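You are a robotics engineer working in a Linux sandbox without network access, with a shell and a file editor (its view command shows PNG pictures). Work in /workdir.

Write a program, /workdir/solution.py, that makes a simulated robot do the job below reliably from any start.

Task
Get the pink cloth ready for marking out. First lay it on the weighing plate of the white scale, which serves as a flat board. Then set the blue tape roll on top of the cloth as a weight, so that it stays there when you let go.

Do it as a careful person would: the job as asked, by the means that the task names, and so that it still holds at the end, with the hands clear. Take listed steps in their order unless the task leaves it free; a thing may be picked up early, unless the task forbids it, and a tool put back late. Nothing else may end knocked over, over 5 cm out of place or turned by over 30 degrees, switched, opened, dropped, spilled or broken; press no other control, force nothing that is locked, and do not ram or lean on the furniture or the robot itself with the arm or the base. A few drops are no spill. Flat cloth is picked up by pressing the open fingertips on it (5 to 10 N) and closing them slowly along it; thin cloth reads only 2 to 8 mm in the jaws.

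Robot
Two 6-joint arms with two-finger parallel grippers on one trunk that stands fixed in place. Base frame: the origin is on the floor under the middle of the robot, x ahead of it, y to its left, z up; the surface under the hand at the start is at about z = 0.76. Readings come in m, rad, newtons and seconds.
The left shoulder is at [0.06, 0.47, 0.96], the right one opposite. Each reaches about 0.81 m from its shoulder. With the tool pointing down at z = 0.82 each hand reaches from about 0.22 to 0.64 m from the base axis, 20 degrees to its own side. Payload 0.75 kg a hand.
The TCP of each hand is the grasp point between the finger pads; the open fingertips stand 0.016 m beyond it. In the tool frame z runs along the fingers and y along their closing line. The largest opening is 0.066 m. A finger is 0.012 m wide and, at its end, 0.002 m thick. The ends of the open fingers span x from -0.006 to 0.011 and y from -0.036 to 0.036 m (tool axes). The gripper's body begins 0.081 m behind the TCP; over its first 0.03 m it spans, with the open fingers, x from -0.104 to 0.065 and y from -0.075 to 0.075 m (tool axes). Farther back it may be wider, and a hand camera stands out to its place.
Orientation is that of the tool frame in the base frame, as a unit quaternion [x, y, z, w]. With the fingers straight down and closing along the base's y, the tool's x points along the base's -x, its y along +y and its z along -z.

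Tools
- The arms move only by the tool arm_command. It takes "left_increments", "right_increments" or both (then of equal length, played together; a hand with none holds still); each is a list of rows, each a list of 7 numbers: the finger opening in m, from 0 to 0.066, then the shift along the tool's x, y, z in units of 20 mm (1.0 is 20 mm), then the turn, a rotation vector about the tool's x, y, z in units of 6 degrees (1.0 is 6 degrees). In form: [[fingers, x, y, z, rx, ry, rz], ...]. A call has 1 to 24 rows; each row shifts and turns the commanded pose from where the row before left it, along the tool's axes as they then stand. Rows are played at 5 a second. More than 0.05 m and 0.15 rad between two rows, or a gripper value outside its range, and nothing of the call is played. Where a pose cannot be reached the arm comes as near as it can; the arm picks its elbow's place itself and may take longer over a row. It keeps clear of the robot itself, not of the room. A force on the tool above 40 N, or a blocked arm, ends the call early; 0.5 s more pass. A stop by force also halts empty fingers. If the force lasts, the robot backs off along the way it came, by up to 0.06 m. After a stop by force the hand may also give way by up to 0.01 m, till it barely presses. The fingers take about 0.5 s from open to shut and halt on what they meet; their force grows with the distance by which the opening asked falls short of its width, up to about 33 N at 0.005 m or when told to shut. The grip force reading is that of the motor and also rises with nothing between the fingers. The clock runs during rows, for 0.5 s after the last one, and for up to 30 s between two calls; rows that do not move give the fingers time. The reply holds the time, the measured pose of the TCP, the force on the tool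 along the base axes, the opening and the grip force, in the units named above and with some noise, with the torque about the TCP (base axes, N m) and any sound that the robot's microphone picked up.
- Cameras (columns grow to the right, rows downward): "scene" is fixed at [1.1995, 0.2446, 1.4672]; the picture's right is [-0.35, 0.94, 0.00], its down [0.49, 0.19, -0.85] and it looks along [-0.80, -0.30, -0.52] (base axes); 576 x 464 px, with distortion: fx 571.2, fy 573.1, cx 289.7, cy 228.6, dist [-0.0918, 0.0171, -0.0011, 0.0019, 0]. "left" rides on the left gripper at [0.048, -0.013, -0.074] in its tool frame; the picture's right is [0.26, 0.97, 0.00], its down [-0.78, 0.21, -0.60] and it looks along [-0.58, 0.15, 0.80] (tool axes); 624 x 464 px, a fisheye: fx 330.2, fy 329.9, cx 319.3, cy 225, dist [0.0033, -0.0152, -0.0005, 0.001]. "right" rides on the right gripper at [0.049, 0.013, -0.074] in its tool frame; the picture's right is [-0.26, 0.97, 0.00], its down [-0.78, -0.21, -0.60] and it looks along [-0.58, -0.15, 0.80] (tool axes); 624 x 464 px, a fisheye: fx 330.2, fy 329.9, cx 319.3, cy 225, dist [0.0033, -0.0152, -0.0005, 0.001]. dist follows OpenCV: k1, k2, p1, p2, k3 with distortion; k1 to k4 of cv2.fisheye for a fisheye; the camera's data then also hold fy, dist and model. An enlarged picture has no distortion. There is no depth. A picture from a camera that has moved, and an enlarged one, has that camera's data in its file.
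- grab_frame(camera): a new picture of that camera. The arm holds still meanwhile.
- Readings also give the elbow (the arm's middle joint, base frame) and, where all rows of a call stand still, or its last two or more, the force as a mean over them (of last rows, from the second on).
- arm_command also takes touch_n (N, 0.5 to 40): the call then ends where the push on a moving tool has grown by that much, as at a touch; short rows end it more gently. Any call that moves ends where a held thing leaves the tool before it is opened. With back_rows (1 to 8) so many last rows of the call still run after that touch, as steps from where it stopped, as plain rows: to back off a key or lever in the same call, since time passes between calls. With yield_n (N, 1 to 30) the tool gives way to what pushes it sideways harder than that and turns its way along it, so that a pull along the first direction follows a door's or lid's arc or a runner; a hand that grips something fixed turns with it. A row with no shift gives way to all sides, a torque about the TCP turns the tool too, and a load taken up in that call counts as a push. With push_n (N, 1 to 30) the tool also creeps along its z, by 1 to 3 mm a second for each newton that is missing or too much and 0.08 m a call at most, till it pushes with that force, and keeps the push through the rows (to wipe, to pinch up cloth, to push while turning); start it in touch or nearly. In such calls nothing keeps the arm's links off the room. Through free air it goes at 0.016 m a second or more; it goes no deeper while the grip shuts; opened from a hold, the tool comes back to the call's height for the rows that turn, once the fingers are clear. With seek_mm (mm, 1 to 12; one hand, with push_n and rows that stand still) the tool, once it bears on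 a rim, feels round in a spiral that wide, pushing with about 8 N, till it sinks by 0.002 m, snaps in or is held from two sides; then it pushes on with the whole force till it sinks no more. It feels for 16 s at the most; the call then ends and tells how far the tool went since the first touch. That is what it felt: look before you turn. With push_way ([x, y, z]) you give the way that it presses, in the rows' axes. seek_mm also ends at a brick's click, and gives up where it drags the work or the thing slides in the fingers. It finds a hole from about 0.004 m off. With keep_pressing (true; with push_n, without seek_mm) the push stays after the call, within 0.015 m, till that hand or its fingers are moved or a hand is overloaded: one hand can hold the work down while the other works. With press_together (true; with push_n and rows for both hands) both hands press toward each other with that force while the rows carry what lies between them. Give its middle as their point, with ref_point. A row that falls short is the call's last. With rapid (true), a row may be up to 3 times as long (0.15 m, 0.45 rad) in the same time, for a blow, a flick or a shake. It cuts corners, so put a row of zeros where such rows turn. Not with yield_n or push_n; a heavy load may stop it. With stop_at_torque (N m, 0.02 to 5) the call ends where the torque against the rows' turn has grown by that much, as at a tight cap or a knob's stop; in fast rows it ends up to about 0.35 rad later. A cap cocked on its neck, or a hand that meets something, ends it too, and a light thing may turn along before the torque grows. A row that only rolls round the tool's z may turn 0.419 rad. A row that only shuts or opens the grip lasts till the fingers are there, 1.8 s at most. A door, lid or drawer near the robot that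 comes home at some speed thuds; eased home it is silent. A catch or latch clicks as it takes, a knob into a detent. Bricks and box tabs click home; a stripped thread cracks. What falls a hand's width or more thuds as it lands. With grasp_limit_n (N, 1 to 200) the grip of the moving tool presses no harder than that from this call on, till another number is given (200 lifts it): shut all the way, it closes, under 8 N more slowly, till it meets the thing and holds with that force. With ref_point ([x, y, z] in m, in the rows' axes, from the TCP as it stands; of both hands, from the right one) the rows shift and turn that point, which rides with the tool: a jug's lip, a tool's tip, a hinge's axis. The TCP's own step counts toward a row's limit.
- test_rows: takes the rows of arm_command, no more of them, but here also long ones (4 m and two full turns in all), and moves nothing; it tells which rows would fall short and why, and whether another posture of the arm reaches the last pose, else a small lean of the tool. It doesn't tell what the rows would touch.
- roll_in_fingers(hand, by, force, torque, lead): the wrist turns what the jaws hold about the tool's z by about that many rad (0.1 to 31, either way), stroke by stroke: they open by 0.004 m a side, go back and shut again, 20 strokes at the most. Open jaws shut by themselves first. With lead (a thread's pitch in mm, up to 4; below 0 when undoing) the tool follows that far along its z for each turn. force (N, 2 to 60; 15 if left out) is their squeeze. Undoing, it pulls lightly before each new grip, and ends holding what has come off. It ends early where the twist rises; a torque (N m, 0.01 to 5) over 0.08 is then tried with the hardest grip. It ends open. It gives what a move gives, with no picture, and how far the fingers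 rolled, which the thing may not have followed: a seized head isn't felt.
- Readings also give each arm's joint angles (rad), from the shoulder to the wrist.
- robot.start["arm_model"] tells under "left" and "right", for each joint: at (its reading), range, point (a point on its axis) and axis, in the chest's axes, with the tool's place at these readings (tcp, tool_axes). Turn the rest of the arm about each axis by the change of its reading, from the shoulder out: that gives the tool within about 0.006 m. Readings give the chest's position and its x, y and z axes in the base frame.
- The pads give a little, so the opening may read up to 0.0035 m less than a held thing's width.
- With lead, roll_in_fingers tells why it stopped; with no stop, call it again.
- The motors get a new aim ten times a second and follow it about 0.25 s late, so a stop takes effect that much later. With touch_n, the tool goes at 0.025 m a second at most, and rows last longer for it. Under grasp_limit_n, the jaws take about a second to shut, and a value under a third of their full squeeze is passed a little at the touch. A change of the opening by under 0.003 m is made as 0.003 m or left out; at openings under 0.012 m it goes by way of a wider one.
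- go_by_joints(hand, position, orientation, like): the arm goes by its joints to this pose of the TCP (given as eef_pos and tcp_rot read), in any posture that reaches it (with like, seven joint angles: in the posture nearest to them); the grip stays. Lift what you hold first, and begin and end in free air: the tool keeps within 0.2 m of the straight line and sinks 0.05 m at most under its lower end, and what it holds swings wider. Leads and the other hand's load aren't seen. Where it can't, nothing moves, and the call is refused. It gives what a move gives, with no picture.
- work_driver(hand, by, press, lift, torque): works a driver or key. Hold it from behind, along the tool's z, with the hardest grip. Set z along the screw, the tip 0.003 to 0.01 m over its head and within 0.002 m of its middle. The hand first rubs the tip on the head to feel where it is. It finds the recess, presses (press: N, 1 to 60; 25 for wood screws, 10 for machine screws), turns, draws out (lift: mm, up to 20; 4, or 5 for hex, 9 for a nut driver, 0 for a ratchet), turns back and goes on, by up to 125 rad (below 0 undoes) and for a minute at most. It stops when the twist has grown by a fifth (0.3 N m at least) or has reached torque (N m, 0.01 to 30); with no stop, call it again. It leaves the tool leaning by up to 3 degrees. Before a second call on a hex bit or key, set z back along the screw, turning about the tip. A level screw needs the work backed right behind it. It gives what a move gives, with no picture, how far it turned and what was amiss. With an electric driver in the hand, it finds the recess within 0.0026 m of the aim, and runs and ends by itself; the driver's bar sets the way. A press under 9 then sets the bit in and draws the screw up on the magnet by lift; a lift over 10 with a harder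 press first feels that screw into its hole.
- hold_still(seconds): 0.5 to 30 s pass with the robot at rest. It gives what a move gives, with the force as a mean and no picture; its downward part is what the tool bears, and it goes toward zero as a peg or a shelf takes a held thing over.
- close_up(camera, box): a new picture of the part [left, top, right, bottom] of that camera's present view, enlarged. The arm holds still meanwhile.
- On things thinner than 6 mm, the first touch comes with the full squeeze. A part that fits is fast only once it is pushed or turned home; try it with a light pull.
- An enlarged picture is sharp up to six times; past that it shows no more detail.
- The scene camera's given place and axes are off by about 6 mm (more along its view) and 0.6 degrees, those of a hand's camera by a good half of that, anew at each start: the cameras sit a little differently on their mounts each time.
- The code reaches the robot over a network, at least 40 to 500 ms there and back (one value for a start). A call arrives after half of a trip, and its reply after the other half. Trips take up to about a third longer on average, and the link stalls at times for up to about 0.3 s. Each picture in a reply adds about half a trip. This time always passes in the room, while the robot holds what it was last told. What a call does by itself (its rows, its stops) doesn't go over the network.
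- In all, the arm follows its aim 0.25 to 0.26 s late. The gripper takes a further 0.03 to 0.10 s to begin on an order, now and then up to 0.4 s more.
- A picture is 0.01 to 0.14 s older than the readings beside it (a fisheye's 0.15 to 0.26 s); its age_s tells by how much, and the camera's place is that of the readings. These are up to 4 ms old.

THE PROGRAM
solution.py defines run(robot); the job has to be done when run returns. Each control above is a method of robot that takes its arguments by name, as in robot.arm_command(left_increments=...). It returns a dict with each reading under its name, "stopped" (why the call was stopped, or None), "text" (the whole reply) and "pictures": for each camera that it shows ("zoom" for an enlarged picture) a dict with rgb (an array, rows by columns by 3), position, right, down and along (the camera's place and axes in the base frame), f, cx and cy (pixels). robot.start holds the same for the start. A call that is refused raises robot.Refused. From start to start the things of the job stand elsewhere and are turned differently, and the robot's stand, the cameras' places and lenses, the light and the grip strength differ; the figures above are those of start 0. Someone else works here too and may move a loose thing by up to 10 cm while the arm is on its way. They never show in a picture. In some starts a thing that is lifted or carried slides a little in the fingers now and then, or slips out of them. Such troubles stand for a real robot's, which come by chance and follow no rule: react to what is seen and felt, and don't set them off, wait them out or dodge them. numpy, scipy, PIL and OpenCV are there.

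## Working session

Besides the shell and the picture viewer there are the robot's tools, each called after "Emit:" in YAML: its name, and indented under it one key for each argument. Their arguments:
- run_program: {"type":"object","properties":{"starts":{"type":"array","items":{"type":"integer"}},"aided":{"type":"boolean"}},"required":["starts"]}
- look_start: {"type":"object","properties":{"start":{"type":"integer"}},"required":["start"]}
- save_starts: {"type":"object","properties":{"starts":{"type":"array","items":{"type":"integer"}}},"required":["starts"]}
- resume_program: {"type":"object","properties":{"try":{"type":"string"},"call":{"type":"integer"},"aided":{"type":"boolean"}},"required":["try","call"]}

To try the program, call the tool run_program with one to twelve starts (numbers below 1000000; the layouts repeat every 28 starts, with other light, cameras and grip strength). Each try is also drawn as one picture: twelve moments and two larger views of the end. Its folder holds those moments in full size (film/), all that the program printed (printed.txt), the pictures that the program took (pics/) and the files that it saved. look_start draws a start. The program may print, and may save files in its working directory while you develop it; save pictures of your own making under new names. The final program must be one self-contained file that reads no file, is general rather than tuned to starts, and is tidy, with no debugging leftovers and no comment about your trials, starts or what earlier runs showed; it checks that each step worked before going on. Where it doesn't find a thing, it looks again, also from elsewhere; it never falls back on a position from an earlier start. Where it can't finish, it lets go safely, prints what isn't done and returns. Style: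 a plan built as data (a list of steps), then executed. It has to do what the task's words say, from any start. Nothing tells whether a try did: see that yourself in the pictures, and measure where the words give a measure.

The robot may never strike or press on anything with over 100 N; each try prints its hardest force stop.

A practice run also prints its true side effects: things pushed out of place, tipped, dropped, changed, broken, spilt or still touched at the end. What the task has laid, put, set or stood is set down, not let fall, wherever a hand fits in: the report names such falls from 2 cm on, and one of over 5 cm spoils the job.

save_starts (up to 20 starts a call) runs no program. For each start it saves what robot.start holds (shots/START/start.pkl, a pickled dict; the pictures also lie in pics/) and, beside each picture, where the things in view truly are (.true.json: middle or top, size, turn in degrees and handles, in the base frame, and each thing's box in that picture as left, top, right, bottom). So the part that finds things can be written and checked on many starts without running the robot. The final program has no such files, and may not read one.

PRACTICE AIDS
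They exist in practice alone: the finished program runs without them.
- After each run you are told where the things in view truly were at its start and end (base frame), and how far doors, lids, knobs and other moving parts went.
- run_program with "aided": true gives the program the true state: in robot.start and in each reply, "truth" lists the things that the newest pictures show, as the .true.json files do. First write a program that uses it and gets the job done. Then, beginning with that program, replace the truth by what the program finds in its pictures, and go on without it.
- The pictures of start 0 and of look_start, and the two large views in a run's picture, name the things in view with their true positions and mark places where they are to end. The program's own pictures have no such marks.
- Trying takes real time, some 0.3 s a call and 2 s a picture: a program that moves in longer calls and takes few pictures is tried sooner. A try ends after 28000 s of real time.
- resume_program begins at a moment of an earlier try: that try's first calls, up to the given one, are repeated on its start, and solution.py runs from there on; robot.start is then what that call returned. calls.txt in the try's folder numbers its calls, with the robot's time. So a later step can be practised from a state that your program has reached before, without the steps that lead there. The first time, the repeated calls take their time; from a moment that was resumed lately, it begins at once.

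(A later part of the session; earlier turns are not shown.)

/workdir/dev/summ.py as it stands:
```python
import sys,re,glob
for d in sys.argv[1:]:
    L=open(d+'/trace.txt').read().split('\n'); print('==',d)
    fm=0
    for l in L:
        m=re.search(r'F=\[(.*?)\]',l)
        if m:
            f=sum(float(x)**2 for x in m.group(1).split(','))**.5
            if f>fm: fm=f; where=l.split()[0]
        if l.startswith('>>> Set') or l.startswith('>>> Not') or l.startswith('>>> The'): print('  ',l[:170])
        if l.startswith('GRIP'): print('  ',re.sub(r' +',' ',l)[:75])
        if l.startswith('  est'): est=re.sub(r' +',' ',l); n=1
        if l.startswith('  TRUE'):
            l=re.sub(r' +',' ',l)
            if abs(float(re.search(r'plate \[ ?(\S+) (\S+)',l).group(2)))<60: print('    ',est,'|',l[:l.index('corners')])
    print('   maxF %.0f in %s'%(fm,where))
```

Emit:
run_program:
  starts: [42,34,31,45,19,20,21,22,24,25,26,55]
  aided: true

```text
start 42: the program ran to its end; ended at 220 s after 150 calls; force stops 0; side effects: none; picture: runs/014_start42/film.png
truly, at the start (base frame, m): pink cloth middle [0.431, -0.101, 0.778], its own corners [[0.426, -0.095, 0.761], [0.451, -0.119, 0.761], [0.444, -0.095, 0.761], [0.415, -0.088, 0.761]], 31% lying open; kitchen scale pan top [0.331, 0.09, 0.778], turned -90.0 degrees; masking tape middle [0.269, -0.098, 0.772], turned 175.0 degrees; kitchen scale middle [0.313, 0.09, 0.769], turned -90.0 degrees; kitchen scale tare button middle [0.227, 0.035, 0.779], slid to -0.0 (shut 0.0, open 0.002); fan shell middle [0.442, -0.398, 0.809], turned -67.0 degrees; fan shell middle [0.35, -0.414, 0.797], turned 31.0 degrees; fan shell middle [0.479, -0.403, 0.824], turned -71.0 degrees; foam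 tray middle [0.375, -0.425, 0.785], turned -88.0 degrees
truly, at the end (base frame, m): pink cloth middle [0.322, 0.105, 0.782], its own corners [[0.318, 0.097, 0.788], [0.384, 0.057, 0.779], [0.307, 0.135, 0.779], [0.288, 0.122, 0.78]], 42% lying open; kitchen scale pan top [0.331, 0.09, 0.778], turned -90.0 degrees; masking tape middle [0.328, 0.104, 0.795], turned -158.0 degrees; fan shell middle [0.35, -0.414, 0.797], turned 31.0 degrees; foam tray middle [0.375, -0.425, 0.785], turned -88.0 degrees; fan shell middle [0.442, -0.398, 0.809], turned -67.0 degrees; fan shell middle [0.479, -0.403, 0.824], turned -71.0 degrees; socket lead middle [0.338, 0.506, 0.783], turned to -80.0 degrees (shut 0.0, open 105.0); wired fan shell middle [0.34, 0.51, 0.777], turned 4.0 degrees; charging socket middle [0.364, 0.512, 0.77], turned 4.0 degrees; passed tote middle [0.335, 0.54, 0.79], turned -92.0 degrees; small button middle [0.275, -0.584, 0.787], turned 100.0 degrees; small button middle [0.253, -0.578, 0.785], turned -121.0 degrees; small button middle [0.295, -0.583, 0.782], turned 15.0 degrees; small button middle [0.277, -0.582, 0.783], turned 53.0 degrees; small button middle [0.262, -0.582, 0.784], turned -106.0 degrees
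truly, parts that move: kitchen scale tare button slides from 0 (shut) to 2 (open) mm: -0 at the start, -0 to -0 on the way, -0 at the end; socket lead turns from 0 (shut) to 105 (open) degrees: -80 at the start, -80 to -80 on the way, -80 at the end; socket lead turns from 0 (shut) to 105 (open) degrees: -80 at the start, -80 to -80 on the way, -80 at the end; pliers handle turns from 0 (shut) to 30 (open) degrees: 30 at the start, 30 to 30 on the way, 30 at the end; socket lead turns from 0 (shut) to 105 (open) degrees: -80 at the start, -80 to -80 on the way, -80 at the end
Working so that the cloth lies on the weighing plate.
Working so that the cloth lies on the weighing plate.
Working so that the tape roll rests on the cloth.
Done: the cloth lies on the plate with the tape roll on it.

start 34: the program ran to its end; ended at 236 s after 136 calls; force stops 0; side effects: none; picture: runs/014_start34/film.png
truly, at the start (base frame, m): pink cloth middle [0.431, -0.051, 0.778], its own corners [[0.426, -0.045, 0.761], [0.451, -0.069, 0.761], [0.444, -0.045, 0.761], [0.415, -0.038, 0.761]], 31% lying open; kitchen scale pan top [0.342, 0.14, 0.778], turned -90.0 degrees; masking tape middle [0.277, -0.095, 0.772], turned 39.0 degrees; kitchen scale middle [0.324, 0.14, 0.769], turned -90.0 degrees; kitchen scale tare button middle [0.238, 0.085, 0.779], slid to -0.0 (shut 0.0, open 0.002); fan shell middle [0.442, -0.348, 0.809], turned -67.0 degrees; fan shell middle [0.351, -0.364, 0.797], turned 31.0 degrees; fan shell middle [0.479, -0.353, 0.824], turned -71.0 degrees; foam tray middle [0.375, -0.375, 0.785], turned -88.0 degrees; socket lead middle [0.338, 0.556, 0.783], turned to -80.0 degrees (shut 0.0, open 105.0); wired fan shell middle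 [0.34, 0.56, 0.777], turned 4.0 degrees
truly, at the end (base frame, m): pink cloth middle [0.319, 0.141, 0.784], its own corners [[0.303, 0.172, 0.779], [0.396, 0.062, 0.783], [0.328, 0.11, 0.779], [0.301, 0.182, 0.786]], 42% lying open; kitchen scale pan top [0.342, 0.14, 0.778], turned -90.0 degrees; masking tape middle [0.33, 0.13, 0.794], turned 74.0 degrees; fan shell middle [0.351, -0.364, 0.797], turned 31.0 degrees; foam tray middle [0.375, -0.375, 0.785], turned -88.0 degrees; fan shell middle [0.442, -0.348, 0.809], turned -67.0 degrees; fan shell middle [0.479, -0.353, 0.824], turned -71.0 degrees; small button middle [0.275, -0.534, 0.787], turned 100.0 degrees; small button middle [0.254, -0.528, 0.785], turned -121.0 degrees; small button middle [0.295, -0.532, 0.782], turned 15.0 degrees; small button middle [0.277, -0.532, 0.783], turned 53.0 degrees; small button middle [0.262, -0.532, 0.784], turned -106.0 degrees; small button middle [0.292, -0.543, 0.789], turned -38.0 degrees; small button middle [0.267, -0.533, 0.782], turned 1.0 degrees; small button middle [0.286, -0.535, 0.781], turned -62.0 degrees; small button middle [0.303, -0.538, 0.782], turned 32.0 degrees
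truly, parts that move: kitchen scale tare button slides from 0 (shut) to 2 (open) mm: -0 at the start, -0 to -0 on the way, -0 at the end; socket lead turns from 0 (shut) to 105 (open) degrees: -80 at the start, -80 to -80 on the way, -80 at the end; socket lead turns from 0 (shut) to 105 (open) degrees: -80 at the start, -80 to -80 on the way, -80 at the end; socket lead turns from 0 (shut) to 105 (open) degrees: -80 at the start, -80 to -80 on the way, -80 at the end
Working so that the cloth lies on the weighing plate.
Setback: the cloth is not in the fingers
Working so that the cloth lies on the weighing plate.
Working so that the tape roll rests on the cloth.
Done: the cloth lies on the plate with the tape roll on it.

start 31: the program ran to its end; ended at 164 s after 144 calls; force stops 0; side effects: none; picture: runs/014_start31/film.png
truly, at the start (base frame, m): pink cloth middle [0.431, -0.001, 0.778], its own corners [[0.426, 0.005, 0.761], [0.451, -0.019, 0.761], [0.444, 0.005, 0.761], [0.415, 0.012, 0.761]], 31% lying open; kitchen scale pan top [0.331, 0.19, 0.778], turned -90.0 degrees; masking tape middle [0.288, -0.056, 0.772], turned -53.0 degrees; kitchen scale middle [0.313, 0.19, 0.769], turned -90.0 degrees; fan shell middle [0.351, -0.314, 0.797], turned 31.0 degrees; fan shell middle [0.442, -0.298, 0.809], turned -67.0 degrees; fan shell middle [0.479, -0.303, 0.824], turned -71.0 degrees; kitchen scale tare button middle [0.227, 0.135, 0.779], slid to -0.0 (shut 0.0, open 0.002); foam tray middle [0.375, -0.325, 0.785], turned -88.0 degrees; small button middle [0.295, -0.482, 0.782], turned 15.0 degrees; small button middle [0.275, -0.484, 0.787], turned 100.0 degrees; small button middle [0.254, -0.478, 0.785], turned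 -121.0 degrees; small button middle [0.277, -0.482, 0.783], turned 53.0 degrees; small button middle [0.262, -0.482, 0.784], turned -106.0 degrees; small button middle [0.286, -0.485, 0.781], turned -62.0 degrees; small button middle [0.292, -0.493, 0.789], turned -38.0 degrees
truly, at the end (base frame, m): pink cloth middle [0.324, 0.193, 0.782], its own corners [[0.321, 0.196, 0.781], [0.416, 0.123, 0.781], [0.333, 0.193, 0.779], [0.295, 0.203, 0.78]], 48% lying open; kitchen scale pan top [0.331, 0.19, 0.778], turned -90.0 degrees; masking tape middle [0.323, 0.198, 0.794], turned -27.0 degrees; fan shell middle [0.351, -0.314, 0.797], turned 31.0 degrees; foam tray middle [0.375, -0.325, 0.785], turned -88.0 degrees; small button middle [0.275, -0.484, 0.787], turned 100.0 degrees; small button middle [0.292, -0.493, 0.789], turned -38.0 degrees; small button middle [0.295, -0.482, 0.782], turned 15.0 degrees; small button middle [0.277, -0.482, 0.783], turned 53.0 degrees; fan shell middle [0.442, -0.298, 0.809], turned -67.0 degrees; small button middle [0.254, -0.478, 0.785], turned -121.0 degrees; small button middle [0.262, -0.482, 0.784], turned -106.0 degrees; small button middle [0.286, -0.485, 0.781], turned -62.0 degrees; small button middle [0.267, -0.483, 0.782], turned 1.0 degrees; small button middle [0.303, -0.488, 0.782], turned 32.0 degrees; fan shell middle [0.479, -0.303, 0.824], turned -71.0 degrees
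truly, parts that move: kitchen scale tare button slides from 0 (shut) to 2 (open) mm: -0 at the start, -0 to -0 on the way, -0 at the end; socket lead turns from 0 (shut) to 105 (open) degrees: -80 at the start, -80 to -80 on the way, -80 at the end; socket lead turns from 0 (shut) to 105 (open) degrees: -80 at the start, -80 to -80 on the way, -80 at the end
Working so that the cloth lies on the weighing plate.
Working so that the tape roll rests on the cloth.
Working so that the tape roll rests on the cloth.
Done: the cloth lies on the plate with the tape roll on it.

start 45: the program ran to its end; ended at 135 s after 104 calls; force stops 0; side effects: none; picture: runs/014_start45/film.png
truly, at the start (base frame, m): pink cloth middle [0.431, -0.101, 0.778], its own corners [[0.426, -0.095, 0.761], [0.451, -0.119, 0.761], [0.444, -0.095, 0.761], [0.415, -0.088, 0.761]], 31% lying open; kitchen scale pan top [0.368, 0.113, 0.778], turned -90.0 degrees; masking tape middle [0.293, -0.131, 0.772], turned 100.0 degrees; fan shell middle [0.479, -0.403, 0.824], turned -71.0 degrees; fan shell middle [0.442, -0.398, 0.809], turned -67.0 degrees; fan shell middle [0.351, -0.414, 0.797], turned 31.0 degrees; kitchen scale tare button middle [0.264, 0.058, 0.779], slid to -0.0 (shut 0.0, open 0.002); foam tray middle [0.375, -0.425, 0.785], turned -88.0 degrees; kitchen scale middle [0.35, 0.113, 0.769], turned -90.0 degrees; small button middle [0.295, -0.582, 0.782], turned 15.0 degrees; small button middle [0.303, -0.588, 0.782], turned 32.0 degrees; small button middle [0.275, -0.584, 0.787], turned 100.0 degrees; small button middle [0.277, -0.582, 0.783], turned 53.0 degrees; small button middle [0.286, -0.585, 0.781], turned -62.0 degrees; small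 button middle [0.292, -0.593, 0.789], turned -38.0 degrees
truly, at the end (base frame, m): pink cloth middle [0.352, 0.118, 0.784], its own corners [[0.345, 0.117, 0.798], [0.357, 0.123, 0.79], [0.352, 0.123, 0.779], [0.35, 0.119, 0.782]], 27% lying open; kitchen scale pan top [0.368, 0.113, 0.778], turned -90.0 degrees; masking tape middle [0.348, 0.126, 0.795], turned 114.0 degrees; fan shell middle [0.351, -0.414, 0.797], turned 31.0 degrees; foam tray middle [0.375, -0.425, 0.785], turned -88.0 degrees; fan shell middle [0.442, -0.398, 0.809], turned -67.0 degrees; fan shell middle [0.479, -0.403, 0.824], turned -71.0 degrees; socket lead middle [0.338, 0.506, 0.783], turned to -80.0 degrees (shut 0.0, open 105.0); wired fan shell middle [0.34, 0.51, 0.777], turned 4.0 degrees; charging socket middle [0.363, 0.512, 0.77], turned 4.0 degrees; passed tote middle [0.335, 0.54, 0.79], turned -92.0 degrees; small button middle [0.275, -0.584, 0.787], turned 100.0 degrees; small button middle [0.254, -0.578, 0.785], turned -121.0 degrees; small button middle [0.295, -0.582, 0.782], turned 15.0 degrees; small button middle [0.277, -0.582, 0.783], turned 53.0 degrees; small button middle [0.262, -0.582, 0.784], turned -106.0 degrees
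truly, parts that move: kitchen scale tare button slides from 0 (shut) to 2 (open) mm: -0 at the start, -0 to -0 on the way, -0 at the end; socket lead turns from 0 (shut) to 105 (open) degrees: -80 at the start, -80 to -80 on the way, -80 at the end; socket lead turns from 0 (shut) to 105 (open) degrees: -80 at the start, -80 to -80 on the way, -80 at the end; socket lead turns from 0 (shut) to 105 (open) degrees: -80 at the start, -80 to -80 on the way, -80 at the end
Working so that the cloth lies on the weighing plate.
Working so that the tape roll rests on the cloth.
Done: the cloth lies on the plate with the tape roll on it.

start 19: the program ran to its end; ended at 145 s after 101 calls; force stops 1, the hardest at 40 N; side effects: none; picture: runs/014_start19/film.png
truly, at the start (base frame, m): pink cloth middle [0.431, -0.051, 0.778], its own corners [[0.426, -0.045, 0.761], [0.451, -0.069, 0.761], [0.444, -0.045, 0.761], [0.415, -0.038, 0.761]], 31% lying open; kitchen scale pan top [0.344, 0.14, 0.778], turned -90.0 degrees; masking tape middle [0.259, -0.114, 0.772], turned 120.0 degrees; kitchen scale tare button middle [0.24, 0.085, 0.779], slid to -0.0 (shut 0.0, open 0.002); kitchen scale middle [0.326, 0.14, 0.769], turned -90.0 degrees; fan shell middle [0.442, -0.348, 0.809], turned -67.0 degrees; fan shell middle [0.35, -0.364, 0.797], turned 31.0 degrees; fan shell middle [0.479, -0.353, 0.824], turned -71.0 degrees; foam tray middle [0.375, -0.375, 0.785], turned -88.0 degrees
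truly, at the end (base frame, m): pink cloth middle [0.341, 0.151, 0.783], its own corners [[0.346, 0.158, 0.779], [0.352, 0.128, 0.779], [0.347, 0.18, 0.78], [0.313, 0.163, 0.78]], 39% lying open; kitchen scale pan top [0.344, 0.14, 0.778], turned -90.0 degrees; masking tape middle [0.345, 0.15, 0.796], turned 160.0 degrees; fan shell middle [0.35, -0.364, 0.797], turned 31.0 degrees; foam tray middle [0.375, -0.375, 0.785], turned -88.0 degrees; fan shell middle [0.442, -0.348, 0.809], turned -67.0 degrees; fan shell middle [0.479, -0.353, 0.824], turned -71.0 degrees; small button middle [0.275, -0.534, 0.787], turned 100.0 degrees; small button middle [0.295, -0.533, 0.782], turned 15.0 degrees; small button middle [0.253, -0.528, 0.785], turned -121.0 degrees; small button middle [0.277, -0.532, 0.783], turned 53.0 degrees; small button middle [0.262, -0.532, 0.784], turned -106.0 degrees; small button middle [0.292, -0.543, 0.789], turned -38.0 degrees; small button middle [0.285, -0.535, 0.781], turned -62.0 degrees; small button middle [0.267, -0.533, 0.782], turned 1.0 degrees; small button middle [0.303, -0.538, 0.782], turned 32.0 degrees
truly, parts that move: kitchen scale tare button slides from 0 (shut) to 2 (open) mm: -0 at the start, -0 to -0 on the way, -0 at the end; socket lead turns from 0 (shut) to 105 (open) degrees: -80 at the start, -80 to -80 on the way, -80 at the end; socket lead turns from 0 (shut) to 105 (open) degrees: -80 at the start, -80 to -80 on the way, -80 at the end
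Working so that the cloth lies on the weighing plate.
Working so that the tape roll rests on the cloth.
Done: the cloth lies on the plate with the tape roll on it.

start 20: the program ran to its end; ended at 308 s after 227 calls; force stops 0; side effects: none; picture: runs/014_start20/film.png
truly, at the start (base frame, m): pink cloth middle [0.431, -0.051, 0.778], its own corners [[0.426, -0.045, 0.761], [0.451, -0.069, 0.761], [0.444, -0.045, 0.761], [0.415, -0.038, 0.761]], 31% lying open; kitchen scale pan top [0.344, 0.14, 0.778], turned -90.0 degrees; masking tape middle [0.256, -0.125, 0.772], turned 11.0 degrees; kitchen scale middle [0.326, 0.14, 0.769], turned -90.0 degrees; kitchen scale tare button middle [0.24, 0.085, 0.779], slid to -0.0 (shut 0.0, open 0.002); fan shell middle [0.442, -0.348, 0.809], turned -67.0 degrees; fan shell middle [0.351, -0.364, 0.797], turned 31.0 degrees; fan shell middle [0.479, -0.353, 0.824], turned -71.0 degrees; foam tray middle [0.375, -0.375, 0.785], turned -88.0 degrees
truly, at the end (base frame, m): pink cloth middle [0.319, 0.127, 0.783], its own corners [[0.32, 0.174, 0.779], [0.4, 0.044, 0.776], [0.29, 0.119, 0.779], [0.265, 0.227, 0.778]], 45% lying open; kitchen scale pan top [0.344, 0.14, 0.778], turned -90.0 degrees; masking tape middle [0.328, 0.147, 0.793], turned -36.0 degrees; fan shell middle [0.351, -0.364, 0.797], turned 31.0 degrees; foam tray middle [0.375, -0.375, 0.785], turned -88.0 degrees; fan shell middle [0.442, -0.348, 0.809], turned -67.0 degrees; fan shell middle [0.479, -0.353, 0.824], turned -71.0 degrees; small button middle [0.275, -0.534, 0.787], turned 100.0 degrees; small button middle [0.295, -0.532, 0.782], turned 15.0 degrees; small button middle [0.254, -0.528, 0.785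], turned -121.0 degrees; small button middle [0.277, -0.532, 0.783], turned 53.0 degrees; small button middle [0.262, -0.532, 0.784], turned -106.0 degrees; small button middle [0.292, -0.543, 0.789], turned -38.0 degrees; small button middle [0.286, -0.535, 0.781], turned -62.0 degrees; small button middle [0.267, -0.533, 0.782], turned 1.0 degrees; small button middle [0.303, -0.538, 0.782], turned 32.0 degrees
truly, parts that move: kitchen scale tare button slides from 0 (shut) to 2 (open) mm: -0 at the start, -0 to -0 on the way, -0 at the end; socket lead turns from 0 (shut) to 105 (open) degrees: -80 at the start, -80 to -80 on the way, -80 at the end; socket lead turns from 0 (shut) to 105 (open) degrees: -80 at the start, -80 to -80 on the way, -80 at the end
Working so that the cloth lies on the weighing plate.
Setback: the cloth does not come free
Working so that the cloth lies on the weighing plate.
Working so that the tape roll rests on the cloth.
Setback: stopped in row 4 (left hand): the held thing left the tool; the commanded pose is now the measured one
Working so that the tape roll rests on the cloth.
Setback: a finger met something before it was astride the roll
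Working so that the tape roll rests on the cloth.
Working so that the tape roll rests on the cloth.
Done: the cloth lies on the plate with the tape roll on it.

start 21: the program ran to its end; ended at 178 s after 139 calls; force stops 0; side effects: none; picture: runs/014_start21/film.png
truly, at the start (base frame, m): pink cloth middle [0.481, -0.001, 0.778], its own corners [[0.476, 0.005, 0.761], [0.501, -0.019, 0.761], [0.494, 0.005, 0.761], [0.465, 0.012, 0.761]], 31% lying open; kitchen scale pan top [0.418, 0.206, 0.778], turned -90.0 degrees; masking tape middle [0.338, -0.046, 0.772], turned 63.0 degrees; kitchen scale tare button middle [0.314, 0.151, 0.779], slid to -0.0 (shut 0.0, open 0.002); kitchen scale middle [0.4, 0.206, 0.769], turned -90.0 degrees; fan shell middle [0.401, -0.314, 0.797], turned 31.0 degrees; fan shell middle [0.492, -0.298, 0.809], turned -67.0 degrees; foam tray middle [0.425, -0.325, 0.785], turned -88.0 degrees; fan shell middle [0.529, -0.303, 0.824], turned -71.0 degrees
truly, at the end (base frame, m): pink cloth middle [0.39, 0.213, 0.783], its own corners [[0.383, 0.236, 0.779], [0.483, 0.136, 0.784], [0.391, 0.213, 0.779], [0.347, 0.239, 0.78]], 53% lying open; kitchen scale pan top [0.418, 0.206, 0.778], turned -90.0 degrees; masking tape middle [0.413, 0.212, 0.793], turned 73.0 degrees; fan shell middle [0.401, -0.314, 0.797], turned 31.0 degrees; small button middle [0.304, -0.478, 0.785], turned -121.0 degrees; small button middle [0.325, -0.484, 0.787], turned 100.0 degrees; small button middle [0.312, -0.482, 0.784], turned -106.0 degrees; small button middle [0.327, -0.482, 0.783], turned 53.0 degrees; small button middle [0.317, -0.483, 0.782], turned 1.0 degrees; small button middle [0.342, -0.493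, 0.789], turned -38.0 degrees; small button middle [0.345, -0.482, 0.782], turned 15.0 degrees; small button middle [0.298, -0.49, 0.784], turned -44.0 degrees; small button middle [0.302, -0.486, 0.78], turned -13.0 degrees; small button middle [0.336, -0.485, 0.781], turned -62.0 degrees; foam tray middle [0.425, -0.325, 0.785], turned -88.0 degrees; small button middle [0.353, -0.488, 0.782], turned 32.0 degrees
truly, parts that move: kitchen scale tare button slides from 0 (shut) to 2 (open) mm: -0 at the start, -0 to -0 on the way, -0 at the end
Working so that the cloth lies on the weighing plate.
Working so that the tape roll rests on the cloth.
Working so that the tape roll rests on the cloth.
Done: the cloth lies on the plate with the tape roll on it.

start 22: the program ran to its end; ended at 157 s after 102 calls; force stops 0; side effects: none; picture: runs/014_start22/film.png
truly, at the start (base frame, m): pink cloth middle [0.431, -0.051, 0.778], its own corners [[0.426, -0.045, 0.761], [0.451, -0.069, 0.761], [0.444, -0.045, 0.761], [0.415, -0.038, 0.761]], 31% lying open; kitchen scale pan top [0.332, 0.14, 0.778], turned -90.0 degrees; masking tape middle [0.262, -0.051, 0.772], turned 89.0 degrees; kitchen scale middle [0.314, 0.14, 0.769], turned -90.0 degrees; kitchen scale tare button middle [0.228, 0.085, 0.779], slid to -0.0 (shut 0.0, open 0.002); fan shell middle [0.442, -0.348, 0.809], turned -67.0 degrees; fan shell middle [0.479, -0.353, 0.824], turned -71.0 degrees; fan shell middle [0.35, -0.364, 0.797], turned 31.0 degrees; foam tray middle [0.375, -0.375, 0.785], turned -88.0 degrees
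truly, at the end (base frame, m): pink cloth middle [0.318, 0.131, 0.783], its own corners [[0.321, 0.147, 0.779], [0.33, 0.033, 0.761], [0.396, 0.099, 0.779], [0.298, 0.195, 0.781]], 51% lying open; kitchen scale pan top [0.332, 0.14, 0.778], turned -90.0 degrees; masking tape middle [0.318, 0.139, 0.794], turned 115.0 degrees; fan shell middle [0.35, -0.364, 0.797], turned 31.0 degrees; foam tray middle [0.375, -0.375, 0.785], turned -88.0 degrees; fan shell middle [0.442, -0.348, 0.809], turned -67.0 degrees; fan shell middle [0.479, -0.353, 0.824], turned -71.0 degrees; small button middle [0.275, -0.534, 0.787], turned 100.0 degrees; small button middle [0.253, -0.528, 0.785], turned -121.0 degrees; small button middle [0.295, -0.533, 0.782], turned 15.0 degrees; small button middle [0.277, -0.532, 0.783], turned 53.0 degrees; small button middle [0.262, -0.532, 0.784], turned -106.0 degrees; small button middle [0.292, -0.543, 0.789], turned -38.0 degrees; small button middle [0.285, -0.535, 0.781], turned -62.0 degrees; small button middle [0.267, -0.533, 0.782], turned 1.0 degrees; small button middle [0.303, -0.538, 0.782], turned 32.0 degrees
truly, parts that move: kitchen scale tare button slides from 0 (shut) to 2 (open) mm: -0 at the start, -0 to -0 on the way, -0 at the end; socket lead turns from 0 (shut) to 105 (open) degrees: -80 at the start, -80 to -80 on the way, -80 at the end; socket lead turns from 0 (shut) to 105 (open) degrees: -80 at the start, -80 to -80 on the way, -80 at the end
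Working so that the cloth lies on the weighing plate.
Working so that the tape roll rests on the cloth.
Done: the cloth lies on the plate with the tape roll on it.

start 24: the program ran to its end; ended at 185 s after 124 calls; force stops 0; side effects: none; picture: runs/014_start24/film.png
truly, at the start (base frame, m): pink cloth middle [0.431, -0.151, 0.778], its own corners [[0.426, -0.145, 0.761], [0.451, -0.169, 0.761], [0.444, -0.145, 0.761], [0.415, -0.138, 0.761]], 31% lying open; kitchen scale pan top [0.347, 0.04, 0.778], turned -90.0 degrees; masking tape middle [0.296, -0.213, 0.772], turned 154.0 degrees; kitchen scale middle [0.329, 0.04, 0.769], turned -90.0 degrees; kitchen scale tare button middle [0.243, -0.015, 0.779], slid to -0.0 (shut 0.0, open 0.002); fan shell middle [0.479, -0.453, 0.824], turned -71.0 degrees; fan shell middle [0.442, -0.448, 0.809], turned -67.0 degrees; fan shell middle [0.35, -0.464, 0.797], turned 31.0 degrees; foam tray middle [0.375, -0.475, 0.785], turned -88.0 degrees; small button middle [0.295, -0.633, 0.782], turned 15.0 degrees; small button middle [0.275, -0.634, 0.787], turned 100.0 degrees; small button middle [0.303, -0.638, 0.782], turned 32.0 degrees; small button middle [0.277, -0.632, 0.783], turned 53.0 degrees; small button middle [0.285, -0.635, 0.781], turned -62.0 degrees; small button middle [0.292, -0.643, 0.789], turned -38.0 degrees; small button middle [0.253, -0.628, 0.785], turned -121.0 degrees
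truly, at the end (base frame, m): pink cloth middle [0.352, 0.033, 0.782], its own corners [[0.354, 0.031, 0.789], [0.355, 0.041, 0.787], [0.358, 0.045, 0.779], [0.342, 0.036, 0.785]], 34% lying open; kitchen scale pan top [0.347, 0.04, 0.778], turned -90.0 degrees; masking tape middle [0.352, 0.026, 0.795], turned -167.0 degrees; fan shell middle [0.35, -0.464, 0.797], turned 31.0 degrees; wired fan shell middle [0.34, 0.46, 0.777], turned 4.0 degrees; fan shell middle [0.442, -0.448, 0.809], turned -67.0 degrees; foam tray middle [0.375, -0.475, 0.785], turned -88.0 degrees; charging socket middle [0.364, 0.462, 0.77], turned 4.0 degrees; passed tote middle [0.335, 0.49, 0.79], turned -92.0 degrees; fan shell middle [0.479, -0.453, 0.824], turned -71.0 degrees; small button middle [0.253, -0.628, 0.785], turned -121.0 degrees; small button middle [0.275, -0.634, 0.787], turned 100.0 degrees; small button middle [0.295, -0.633, 0.782], turned 15.0 degrees; small button middle [0.277, -0.632, 0.783], turned 53.0 degrees; small button middle [0.262, -0.632, 0.784], turned -106.0 degrees; small button middle [0.267, -0.633, 0.782], turned 1.0 degrees
truly, parts that move: kitchen scale tare button slides from 0 (shut) to 2 (open) mm: -0 at the start, -0 to -0 on the way, -0 at the end; socket lead turns from 0 (shut) to 105 (open) degrees: -80 at the start, -80 to -80 on the way, -80 at the end; socket lead turns from 0 (shut) to 105 (open) degrees: -80 at the start, -80 to -80 on the way, -80 at the end; socket lead turns from 0 (shut) to 105 (open) degrees: -80 at the start, -80 to -80 on the way, -80 at the end
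Working so that the cloth lies on the weighing plate.
Working so that the tape roll rests on the cloth.
Setback: the roll is not in the fingers
Working so that the tape roll rests on the cloth.
Done: the cloth lies on the plate with the tape roll on it.

start 25: the program ran to its end; ended at 133 s after 103 calls; force stops 0; side effects: none; picture: runs/014_start25/film.png
truly, at the start (base frame, m): pink cloth middle [0.481, -0.151, 0.778], its own corners [[0.476, -0.145, 0.761], [0.501, -0.169, 0.761], [0.494, -0.145, 0.761], [0.465, -0.138, 0.761]], 31% lying open; kitchen scale pan top [0.418, 0.024, 0.778], turned -90.0 degrees; masking tape middle [0.326, -0.153, 0.772], turned 79.0 degrees; fan shell middle [0.401, -0.464, 0.797], turned 31.0 degrees; fan shell middle [0.492, -0.448, 0.809], turned -67.0 degrees; kitchen scale tare button middle [0.314, -0.031, 0.779], slid to -0.0 (shut 0.0, open 0.002); fan shell middle [0.529, -0.453, 0.824], turned -71.0 degrees; kitchen scale middle [0.4, 0.024, 0.769], turned -90.0 degrees; foam tray middle [0.425, -0.475, 0.785], turned -88.0 degrees; small button middle [0.345, -0.632, 0.782], turned 15.0 degrees; small button middle [0.325, -0.634, 0.787], turned 100.0 degrees; small button middle [0.327, -0.632, 0.783], turned 53.0 degrees; small button middle [0.353, -0.638, 0.782], turned 32.0 degrees; small button middle [0.304, -0.628, 0.785], turned -121.0 degrees; small button middle [0.336, -0.635, 0.781], turned -62.0 degrees; small button middle [0.342, -0.643, 0.789], turned -38.0 degrees
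truly, at the end (base frame, m): pink cloth middle [0.406, 0.023, 0.782], its own corners [[0.406, 0.017, 0.781], [0.435, 0.018, 0.779], [0.429, 0.036, 0.779], [0.404, 0.027, 0.779]], 42% lying open; kitchen scale pan top [0.418, 0.024, 0.778], turned -90.0 degrees; masking tape middle [0.413, 0.018, 0.794], turned 47.0 degrees; fan shell middle [0.401, -0.464, 0.797], turned 31.0 degrees; socket lead middle [0.388, 0.456, 0.783], turned to -80.0 degrees (shut 0.0, open 105.0); wired fan shell middle [0.39, 0.46, 0.777], turned 4.0 degrees; foam tray middle [0.425, -0.475, 0.785], turned -88.0 degrees; passed tote middle [0.385, 0.49, 0.79], turned -92.0 degrees; fan shell middle [0.492, -0.448, 0.809], turned -67.0 degrees; socket lead middle [0.388, 0.534, 0.783], turned to -80.0 degrees (shut 0.0, open 105.0); fan shell middle [0.529, -0.453, 0.824], turned -71.0 degrees; wired fan shell middle [0.39, 0.535, 0.777], turned -2.0 degrees; small button middle [0.304, -0.628, 0.785], turned -121.0 degrees; small button middle [0.325, -0.634, 0.787], turned 100.0 degrees; small button middle [0.312, -0.632, 0.784], turned -106.0 degrees; small button middle [0.327, -0.632, 0.783], turned 53.0 degrees
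truly, parts that move: kitchen scale tare button slides from 0 (shut) to 2 (open) mm: -0 at the start, -0 to -0 on the way, -0 at the end; socket lead turns from 0 (shut) to 105 (open) degrees: -80 at the start, -80 to -80 on the way, -80 at the end; socket lead turns from 0 (shut) to 105 (open) degrees: -80 at the start, -80 to -80 on the way, -80 at the end; socket lead turns from 0 (shut) to 105 (open) degrees: -80 at the start, -80 to -80 on the way, -80 at the end
Working so that the cloth lies on the weighing plate.
Working so that the tape roll rests on the cloth.
Done: the cloth lies on the plate with the tape roll on it.

start 26: the program ran to its end; ended at 149 s after 100 calls; force stops 0; side effects: none; picture: runs/014_start26/film.png
truly, at the start (base frame, m): pink cloth middle [0.481, -0.001, 0.778], its own corners [[0.476, 0.005, 0.761], [0.501, -0.019, 0.761], [0.494, 0.005, 0.761], [0.465, 0.012, 0.761]], 31% lying open; kitchen scale pan top [0.385, 0.19, 0.778], turned -90.0 degrees; masking tape middle [0.323, -0.009, 0.772], turned -26.0 degrees; kitchen scale tare button middle [0.281, 0.135, 0.779], slid to -0.0 (shut 0.0, open 0.002); kitchen scale middle [0.367, 0.19, 0.769], turned -90.0 degrees; fan shell middle [0.401, -0.314, 0.797], turned 31.0 degrees; fan shell middle [0.492, -0.298, 0.809], turned -67.0 degrees; foam tray middle [0.425, -0.325, 0.785], turned -88.0 degrees; fan shell middle [0.529, -0.303, 0.824], turned -71.0 degrees; small button middle [0.304, -0.478, 0.785], turned -121.0 degrees; small button middle [0.325, -0.484, 0.787], turned 100.0 degrees; small button middle [0.327, -0.482, 0.783], turned 53.0 degrees; small button middle [0.345, -0.482, 0.782], turned 15.0 degrees; small button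 middle [0.312, -0.482, 0.784], turned -106.0 degrees; small button middle [0.317, -0.483, 0.782], turned 1.0 degrees; small button middle [0.336, -0.485, 0.781], turned -62.0 degrees
truly, at the end (base frame, m): pink cloth middle [0.383, 0.179, 0.783], its own corners [[0.386, 0.192, 0.779], [0.439, 0.187, 0.778], [0.376, 0.183, 0.78], [0.35, 0.18, 0.779]], 39% lying open; kitchen scale pan top [0.385, 0.19, 0.778], turned -90.0 degrees; masking tape middle [0.393, 0.187, 0.794], turned -21.0 degrees; fan shell middle [0.401, -0.314, 0.797], turned 31.0 degrees; small button middle [0.304, -0.478, 0.785], turned -121.0 degrees; small button middle [0.325, -0.484, 0.787], turned 100.0 degrees; small button middle [0.312, -0.482, 0.784], turned -106.0 degrees; small button middle [0.317, -0.483, 0.782], turned 1.0 degrees; small button middle [0.298, -0.49, 0.784], turned -44.0 degrees; small button middle [0.342, -0.493, 0.789], turned -38.0 degrees; small button middle [0.345, -0.482, 0.782], turned 15.0 degrees; foam tray middle [0.425, -0.325, 0.785], turned -88.0 degrees; small button middle [0.302, -0.486, 0.78], turned -13.0 degrees; small button middle [0.336, -0.485, 0.781], turned -62.0 degrees; small button middle [0.317, -0.496, 0.782], turned -127.0 degrees; small button middle [0.353, -0.488, 0.782], turned 32.0 degrees
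truly, parts that move: kitchen scale tare button slides from 0 (shut) to 2 (open) mm: -0 at the start, -0 to -0 on the way, -0 at the end; socket lead turns from 0 (shut) to 105 (open) degrees: -80 at the start, -80 to -80 on the way, -80 at the end; socket lead turns from 0 (shut) to 105 (open) degrees: -80 at the start, -80 to -80 on the way, -80 at the end
Working so that the cloth lies on the weighing plate.
Working so that the tape roll rests on the cloth.
Done: the cloth lies on the plate with the tape roll on it.

start 55: the program ran to its end; ended at 157 s after 100 calls; force stops 0; side effects: none; picture: runs/014_start55/film.png
truly, at the start (base frame, m): pink cloth middle [0.481, -0.101, 0.778], its own corners [[0.476, -0.095, 0.761], [0.501, -0.119, 0.761], [0.494, -0.095, 0.761], [0.465, -0.088, 0.761]], 31% lying open; kitchen scale pan top [0.395, 0.09, 0.778], turned -90.0 degrees; masking tape middle [0.318, -0.18, 0.772], turned -119.0 degrees; kitchen scale tare button middle [0.291, 0.035, 0.779], slid to -0.0 (shut 0.0, open 0.002); kitchen scale middle [0.377, 0.09, 0.769], turned -90.0 degrees; fan shell middle [0.4, -0.414, 0.797], turned 31.0 degrees; fan shell middle [0.492, -0.398, 0.809], turned -67.0 degrees; fan shell middle [0.529, -0.403, 0.824], turned -71.0 degrees; foam tray middle [0.425, -0.425, 0.785], turned -88.0 degrees
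truly, at the end (base frame, m): pink cloth middle [0.382, 0.08, 0.783], its own corners [[0.387, 0.078, 0.795], [0.403, 0.036, 0.78], [0.393, 0.09, 0.779], [0.388, 0.08, 0.795]], 30% lying open; kitchen scale pan top [0.395, 0.09, 0.778], turned -90.0 degrees; masking tape middle [0.389, 0.086, 0.796], turned -150.0 degrees; fan shell middle [0.4, -0.414, 0.797], turned 31.0 degrees; foam tray middle [0.425, -0.425, 0.785], turned -88.0 degrees; fan shell middle [0.492, -0.398, 0.809], turned -67.0 degrees; socket lead middle [0.388, 0.506, 0.783], turned to -80.0 degrees (shut 0.0, open 105.0); wired fan shell middle [0.39, 0.51, 0.777], turned 4.0 degrees; fan shell middle [0.529, -0.403, 0.824], turned -71.0 degrees; charging socket middle [0.414, 0.512, 0.77], turned 4.0 degrees; passed tote middle [0.385, 0.54, 0.79], turned -92.0 degrees; small button middle [0.303, -0.578, 0.785], turned -121.0 degrees; small button middle [0.325, -0.584, 0.787], turned 100.0 degrees; small button middle [0.312, -0.582, 0.784], turned -106.0 degrees; small button middle [0.327, -0.582, 0.783], turned 53.0 degrees; small button middle [0.317, -0.583, 0.782], turned 1.0 degrees
truly, parts that move: kitchen scale tare button slides from 0 (shut) to 2 (open) mm: -0 at the start, -0 to -0 on the way, -0 at the end; socket lead turns from 0 (shut) to 105 (open) degrees: -80 at the start, -80 to -80 on the way, -80 at the end; socket lead turns from 0 (shut) to 105 (open) degrees: -80 at the start, -80 to -80 on the way, -80 at the end; socket lead turns from 0 (shut) to 105 (open) degrees: -80 at the start, -80 to -80 on the way, -80 at the end
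Working so that the cloth lies on the weighing plate.
Working so that the tape roll rests on the cloth.
Done: the cloth lies on the plate with the tape roll on it.
```

```bash
cd /workdir && python3 dev/summ.py runs/014_*
```

```text
== runs/014_start19
   GRIP left [ 30. -55. -62.] 0 2.7 cloth [ 1.8 -6.5] s=0.88
      est cloth-plate [ 0. 10.] roll-cloth [ -87. -264.] |  TRUE cloth-plate [-1. 10. 13.] open 0.35 roll-cloth [ -84. -264. -19.] tilt 0 
   GRIP left [ 28. -87. -49.] -0.047 2.6 roll [ 3.5 -1.5] s=0.89 z=0.785 sl=[-
      est cloth-plate [-15. 20.] roll-cloth [16. -9.] |  TRUE cloth-plate [-3. 11. 5.] open 0.39 roll-cloth [ 4. -1. 13.] tilt 3 
   maxF 37 in draw_cloth_free
== runs/014_start20
   GRIP left [ 30. -55. -57.] 0 2.6 cloth [-2.9 -0.4] s=0.91
   >>> Setback: the cloth does not come free
   GRIP left [ 22. -58. -49.] 0 1.5 cloth [-11.2 -1.5] s=0.99
      est cloth-plate [ -1. -11.] roll-cloth [ -88. -255.] |  TRUE cloth-plate [-10. -9. 14.] open 0.34 roll-cloth [ -78. -256. -20.] tilt 0 
   GRIP left [ 28. -84. -50.] -0.047 3.0 roll [0.1 1.6] s=0.83 z=0.785 sl=[-0.
   >>> Setback: stopped in row 4 (left hand): the held thing left the tool; the commanded pose is now the measured one
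      est cloth-plate [ -0. -11.] roll-cloth [ -95. -248.] |  TRUE cloth-plate [-10. -9. 14.] open 0.34 roll-cloth [ -84. -249. -20.] tilt 0 
   GRIP left [ 28. -88. -50.] -0.047 2.7 roll [-0.6 1.8] s=0.81 z=0.785 sl=[-0
   >>> Setback: a finger met something before it was astride the roll
      est cloth-plate [ -1. -11.] roll-cloth [ -69. -307.] |  TRUE cloth-plate [-10. -9. 14.] open 0.34 roll-cloth [ -59. -307. -20.] tilt 0 
   GRIP right [32. 77. 44.] 0.047 3.2 roll [-4.6 1.4] s=0.86 z=0.785 sl=[ 0. -
      est cloth-plate [-22. 8.] roll-cloth [ 26. -31.] |  TRUE cloth-plate [-10. -8. 6.] open 0.38 roll-cloth [ 14. -15. 11.] tilt 3 
   GRIP left [ 0. -51. -51.] -0.047 0.0 roll [-2.3 -0.1] s=0.70 z=0.807 sl=[-2
      est cloth-plate [-28. -18.] roll-cloth [12. 25.] |  TRUE cloth-plate [-25. -13. 5.] open 0.45 roll-cloth [ 9. 20. 10.] tilt 2 
   maxF 36 in draw_cloth_free
== runs/014_start21
   GRIP left [ 28. -48. -37.] 0 2.4 cloth [ 1. -1.3] s=0.92
      est cloth-plate [5. 0.] roll-cloth [ -87. -249.] |  TRUE cloth-plate [ 1. 1. 13.] open 0.38 roll-cloth [ -81. -253. -19.] tilt 0 
   GRIP left [ 12. -29. -36.] -0.047 0.5 roll [3.6 3. ] s=0.87 z=0.785 sl=[0. 
      est cloth-plate [-13. 14.] roll-cloth [ 31. -20.] |  TRUE cloth-plate [-5. 4. 7.] open 0.45 roll-cloth [ 23. -11. 9.] tilt 2 
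   GRIP left [ 0. -36. -36.] -0.047 0.0 roll [-1.9 3.1] s=0.76 z=0.808 sl=[-0.
      est cloth-plate [-22. 2.] roll-cloth [17. 5.] |  TRUE cloth-plate [-28. 7. 5.] open 0.53 roll-cloth [23. -1. 10.] tilt 1 
   maxF 34 in draw_cloth_free
== runs/014_start22
   GRIP left [ 28. -54. -75.] 0 2.5 cloth [0.1 3.5] s=0.85
      est cloth-plate [-6. -8.] roll-cloth [ -63. -189.] |  TRUE cloth-plate [-10. -9. 10.] open 0.5 roll-cloth [ -60. -182. -16.] tilt 0 
   GRIP left [ 14. -85. -52.] -0.047 0.7 roll [0. 7.1] s=0.72 z=0.785 sl=[-0. 
      est cloth-plate [-9. -5.] roll-cloth [-5. 5.] |  TRUE cloth-plate [-14. -9. 5.] open 0.51 roll-cloth [ 0. 8. 11.] tilt 1 
   maxF 35 in draw_cloth_free
== runs/014_start24
   GRIP right [16. 41. 61.] 0 0.7 cloth [-2.3 3.4] s=0.95
      est cloth-plate [ 6. -10.] roll-cloth [ -58. -243.] |  TRUE cloth-plate [ 5. -10. 13.] open 0.3 roll-cloth [ -56. -243. -19.] tilt 0 
   GRIP right [10. 56. 32.] 0.047 0.4 roll [-0.6 2.6] s=0.85 z=0.785 sl=[-0. 0
   >>> Setback: the roll is not in the fingers
      est cloth-plate [ 6. -10.] roll-cloth [ 18. -209.] |  TRUE cloth-plate [ 5. -10. 13.] open 0.3 roll-cloth [ 19. -209. -19.] tilt 0 
   GRIP right [10. 43. 88.] -0.047 0.5 roll [-1.3 0.6] s=0.90 z=0.785 sl=[-0. 
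      est cloth-plate [9. 9.] roll-cloth [ -4. -22.] |  TRUE cloth-plate [ 5. -7. 4.] open 0.34 roll-cloth [ 0. -7. 13.] tilt 0 
   maxF 34 in draw_cloth_free
== runs/014_start25
   GRIP right [22. 36. 54.] 0 1.4 cloth [ 4.3 -2.6] s=0.88
      est cloth-plate [-9. -1.] roll-cloth [ -83. -177.] |  TRUE cloth-plate [-9. -3. 12.] open 0.35 roll-cloth [ -83. -174. -18.] tilt 0 
   GRIP right [16. 45. 22.] 0.047 0.9 roll [1.1 7.1] s=0.86 z=0.785 sl=[0. 0.]
      est cloth-plate [-18. 11.] roll-cloth [ 12. -17.] |  TRUE cloth-plate [-12. -1. 4.] open 0.42 roll-cloth [ 7. -5. 12.] tilt 1 
   maxF 35 in draw_cloth_free
== runs/014_start26
   GRIP left [ 26. -48. -41.] 0 2.1 cloth [3.2 5.1] s=0.91
      est cloth-plate [ 6. -7.] roll-cloth [ -66. -191.] |  TRUE cloth-plate [ 1. -8. 14.] open 0.34 roll-cloth [ -63. -191. -20.] tilt 0 
   GRIP left [ 4. -45. -41.] -0.047 0.1 roll [3.5 0.4] s=0.84 z=0.785 sl=[-0. 
      est cloth-plate [-18. 1.] roll-cloth [26. -3.] |  TRUE cloth-plate [ -2. -11. 5.] open 0.39 roll-cloth [10. 8. 11.] tilt 2 
   maxF 34 in draw_cloth_free
== runs/014_start31
   GRIP left [ 20. -52. -62.] 0 1.2 cloth [0.6 0.2] s=0.90
      est cloth-plate [9. 1.] roll-cloth [ -48. -247.] |  TRUE cloth-plate [ 4. 1. 14.] open 0.38 roll-cloth [ -47. -247. -20.] tilt 0 
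   GRIP left [ 12. -50. -45.] -0.047 0.4 roll [ 1. -6.] s=0.61 z=0.785 sl=[0. 
      est cloth-plate [-12. 13.] roll-cloth [ 26. -17.] |  TRUE cloth-plate [-2. 2. 6.] open 0.43 roll-cloth [16. -7. 11.] tilt 3 
   GRIP left [ 0. -45. -46.] -0.047 0.0 roll [2.1 1.9] s=0.79 z=0.799 sl=[-0.4
      est cloth-plate [0. 1.] roll-cloth [-8. 7.] |  TRUE cloth-plate [-7. 3. 4.] open 0.48 roll-cloth [-1. 5. 12.] tilt 2 
   maxF 33 in draw_cloth_free
== runs/014_start34
   GRIP left [ 26. -54. -66.] 0 2.1 cloth [-4.4 13.2] s=0.91
   >>> Setback: the cloth is not in the fingers
   GRIP left [ 22. -55. -62.] 0 1.5 cloth [ 2. 14.7] s=1.00
      est cloth-plate [-5. -9.] roll-cloth [ -64. -229.] |  TRUE cloth-plate [-12. -6. 11.] open 0.39 roll-cloth [ -53. -229. -17.] tilt 0 
   GRIP left [ 22. -82. -51.] -0.047 1.7 roll [3.6 8.3] s=0.80 z=0.785 sl=[-0.
      est cloth-plate [-16. 1.] roll-cloth [ 5. -10.] |  TRUE cloth-plate [-23. 1. 6.] open 0.42 roll-cloth [ 11. -11. 10.] tilt 1 
   maxF 36 in draw_cloth_free
== runs/014_start42
   GRIP right [22. 46. 68.] 0 1.7 cloth [-3.1 3.8] s=1.00
      est cloth-plate [ 14. -13.] roll-cloth [ -77. -174.] |  TRUE cloth-plate [ 8. -8. 12.] open 0.36 roll-cloth [ -70. -180. -18.] tilt 0 
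   GRIP left [ 0. -55. -55.] 0 0.0 cloth [ 2.9 -5.7] s=0.94
      est cloth-plate [ 1. 11.] roll-cloth [ -63. -199.] |  TRUE cloth-plate [-5. 14. 10.] open 0.4 roll-cloth [ -57. -202. -16.] tilt 0 
   GRIP left [ 24. -82. -54.] -0.047 1.8 roll [ 3.3 -0.4] s=0.88 z=0.785 sl=[-
      est cloth-plate [-6. 11.] roll-cloth [4. 4.] |  TRUE cloth-plate [-9. 15. 4.] open 0.42 roll-cloth [ 6. -1. 13.] tilt 1 
   maxF 31 in draw_cloth_free
== runs/014_start45
   GRIP right [32. 46. 62.] 0 3.2 cloth [-4.1 -2.4] s=0.89
      est cloth-plate [-11. 5.] roll-cloth [ -65. -250.] |  TRUE cloth-plate [-11. 3. 16.] open 0.25 roll-cloth [ -64. -247. -22.] tilt 0 
   GRIP left [ 30. -69. -50.] -0.047 2.7 roll [-6.3 4.4] s=0.80 z=0.785 sl=[0.
      est cloth-plate [-19. 26.] roll-cloth [ -2. -12.] |  TRUE cloth-plate [-16. 5. 6.] open 0.27 roll-cloth [-4. 8. 11.] tilt 5 
   maxF 35 in draw_cloth_free
== runs/014_start55
   GRIP right [28. 41. 59.] 0 2.6 cloth [ 1.9 -9.8] s=1.00
      est cloth-plate [-6. -6.] roll-cloth [ -74. -265.] |  TRUE cloth-plate [-10. -5. 11.] open 0.29 roll-cloth [ -67. -265. -17.] tilt 0 
   GRIP right [24. 47. 35.] 0.047 1.8 roll [14.5 -1.3] s=0.91 z=0.785 sl=[-0. 
      est cloth-plate [-13. -24.] roll-cloth [ 7. 21.] |  TRUE cloth-plate [-13. -10. 5.] open 0.3 roll-cloth [ 7. 6. 13.] tilt 4 
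   maxF 35 in draw_cloth_free
```

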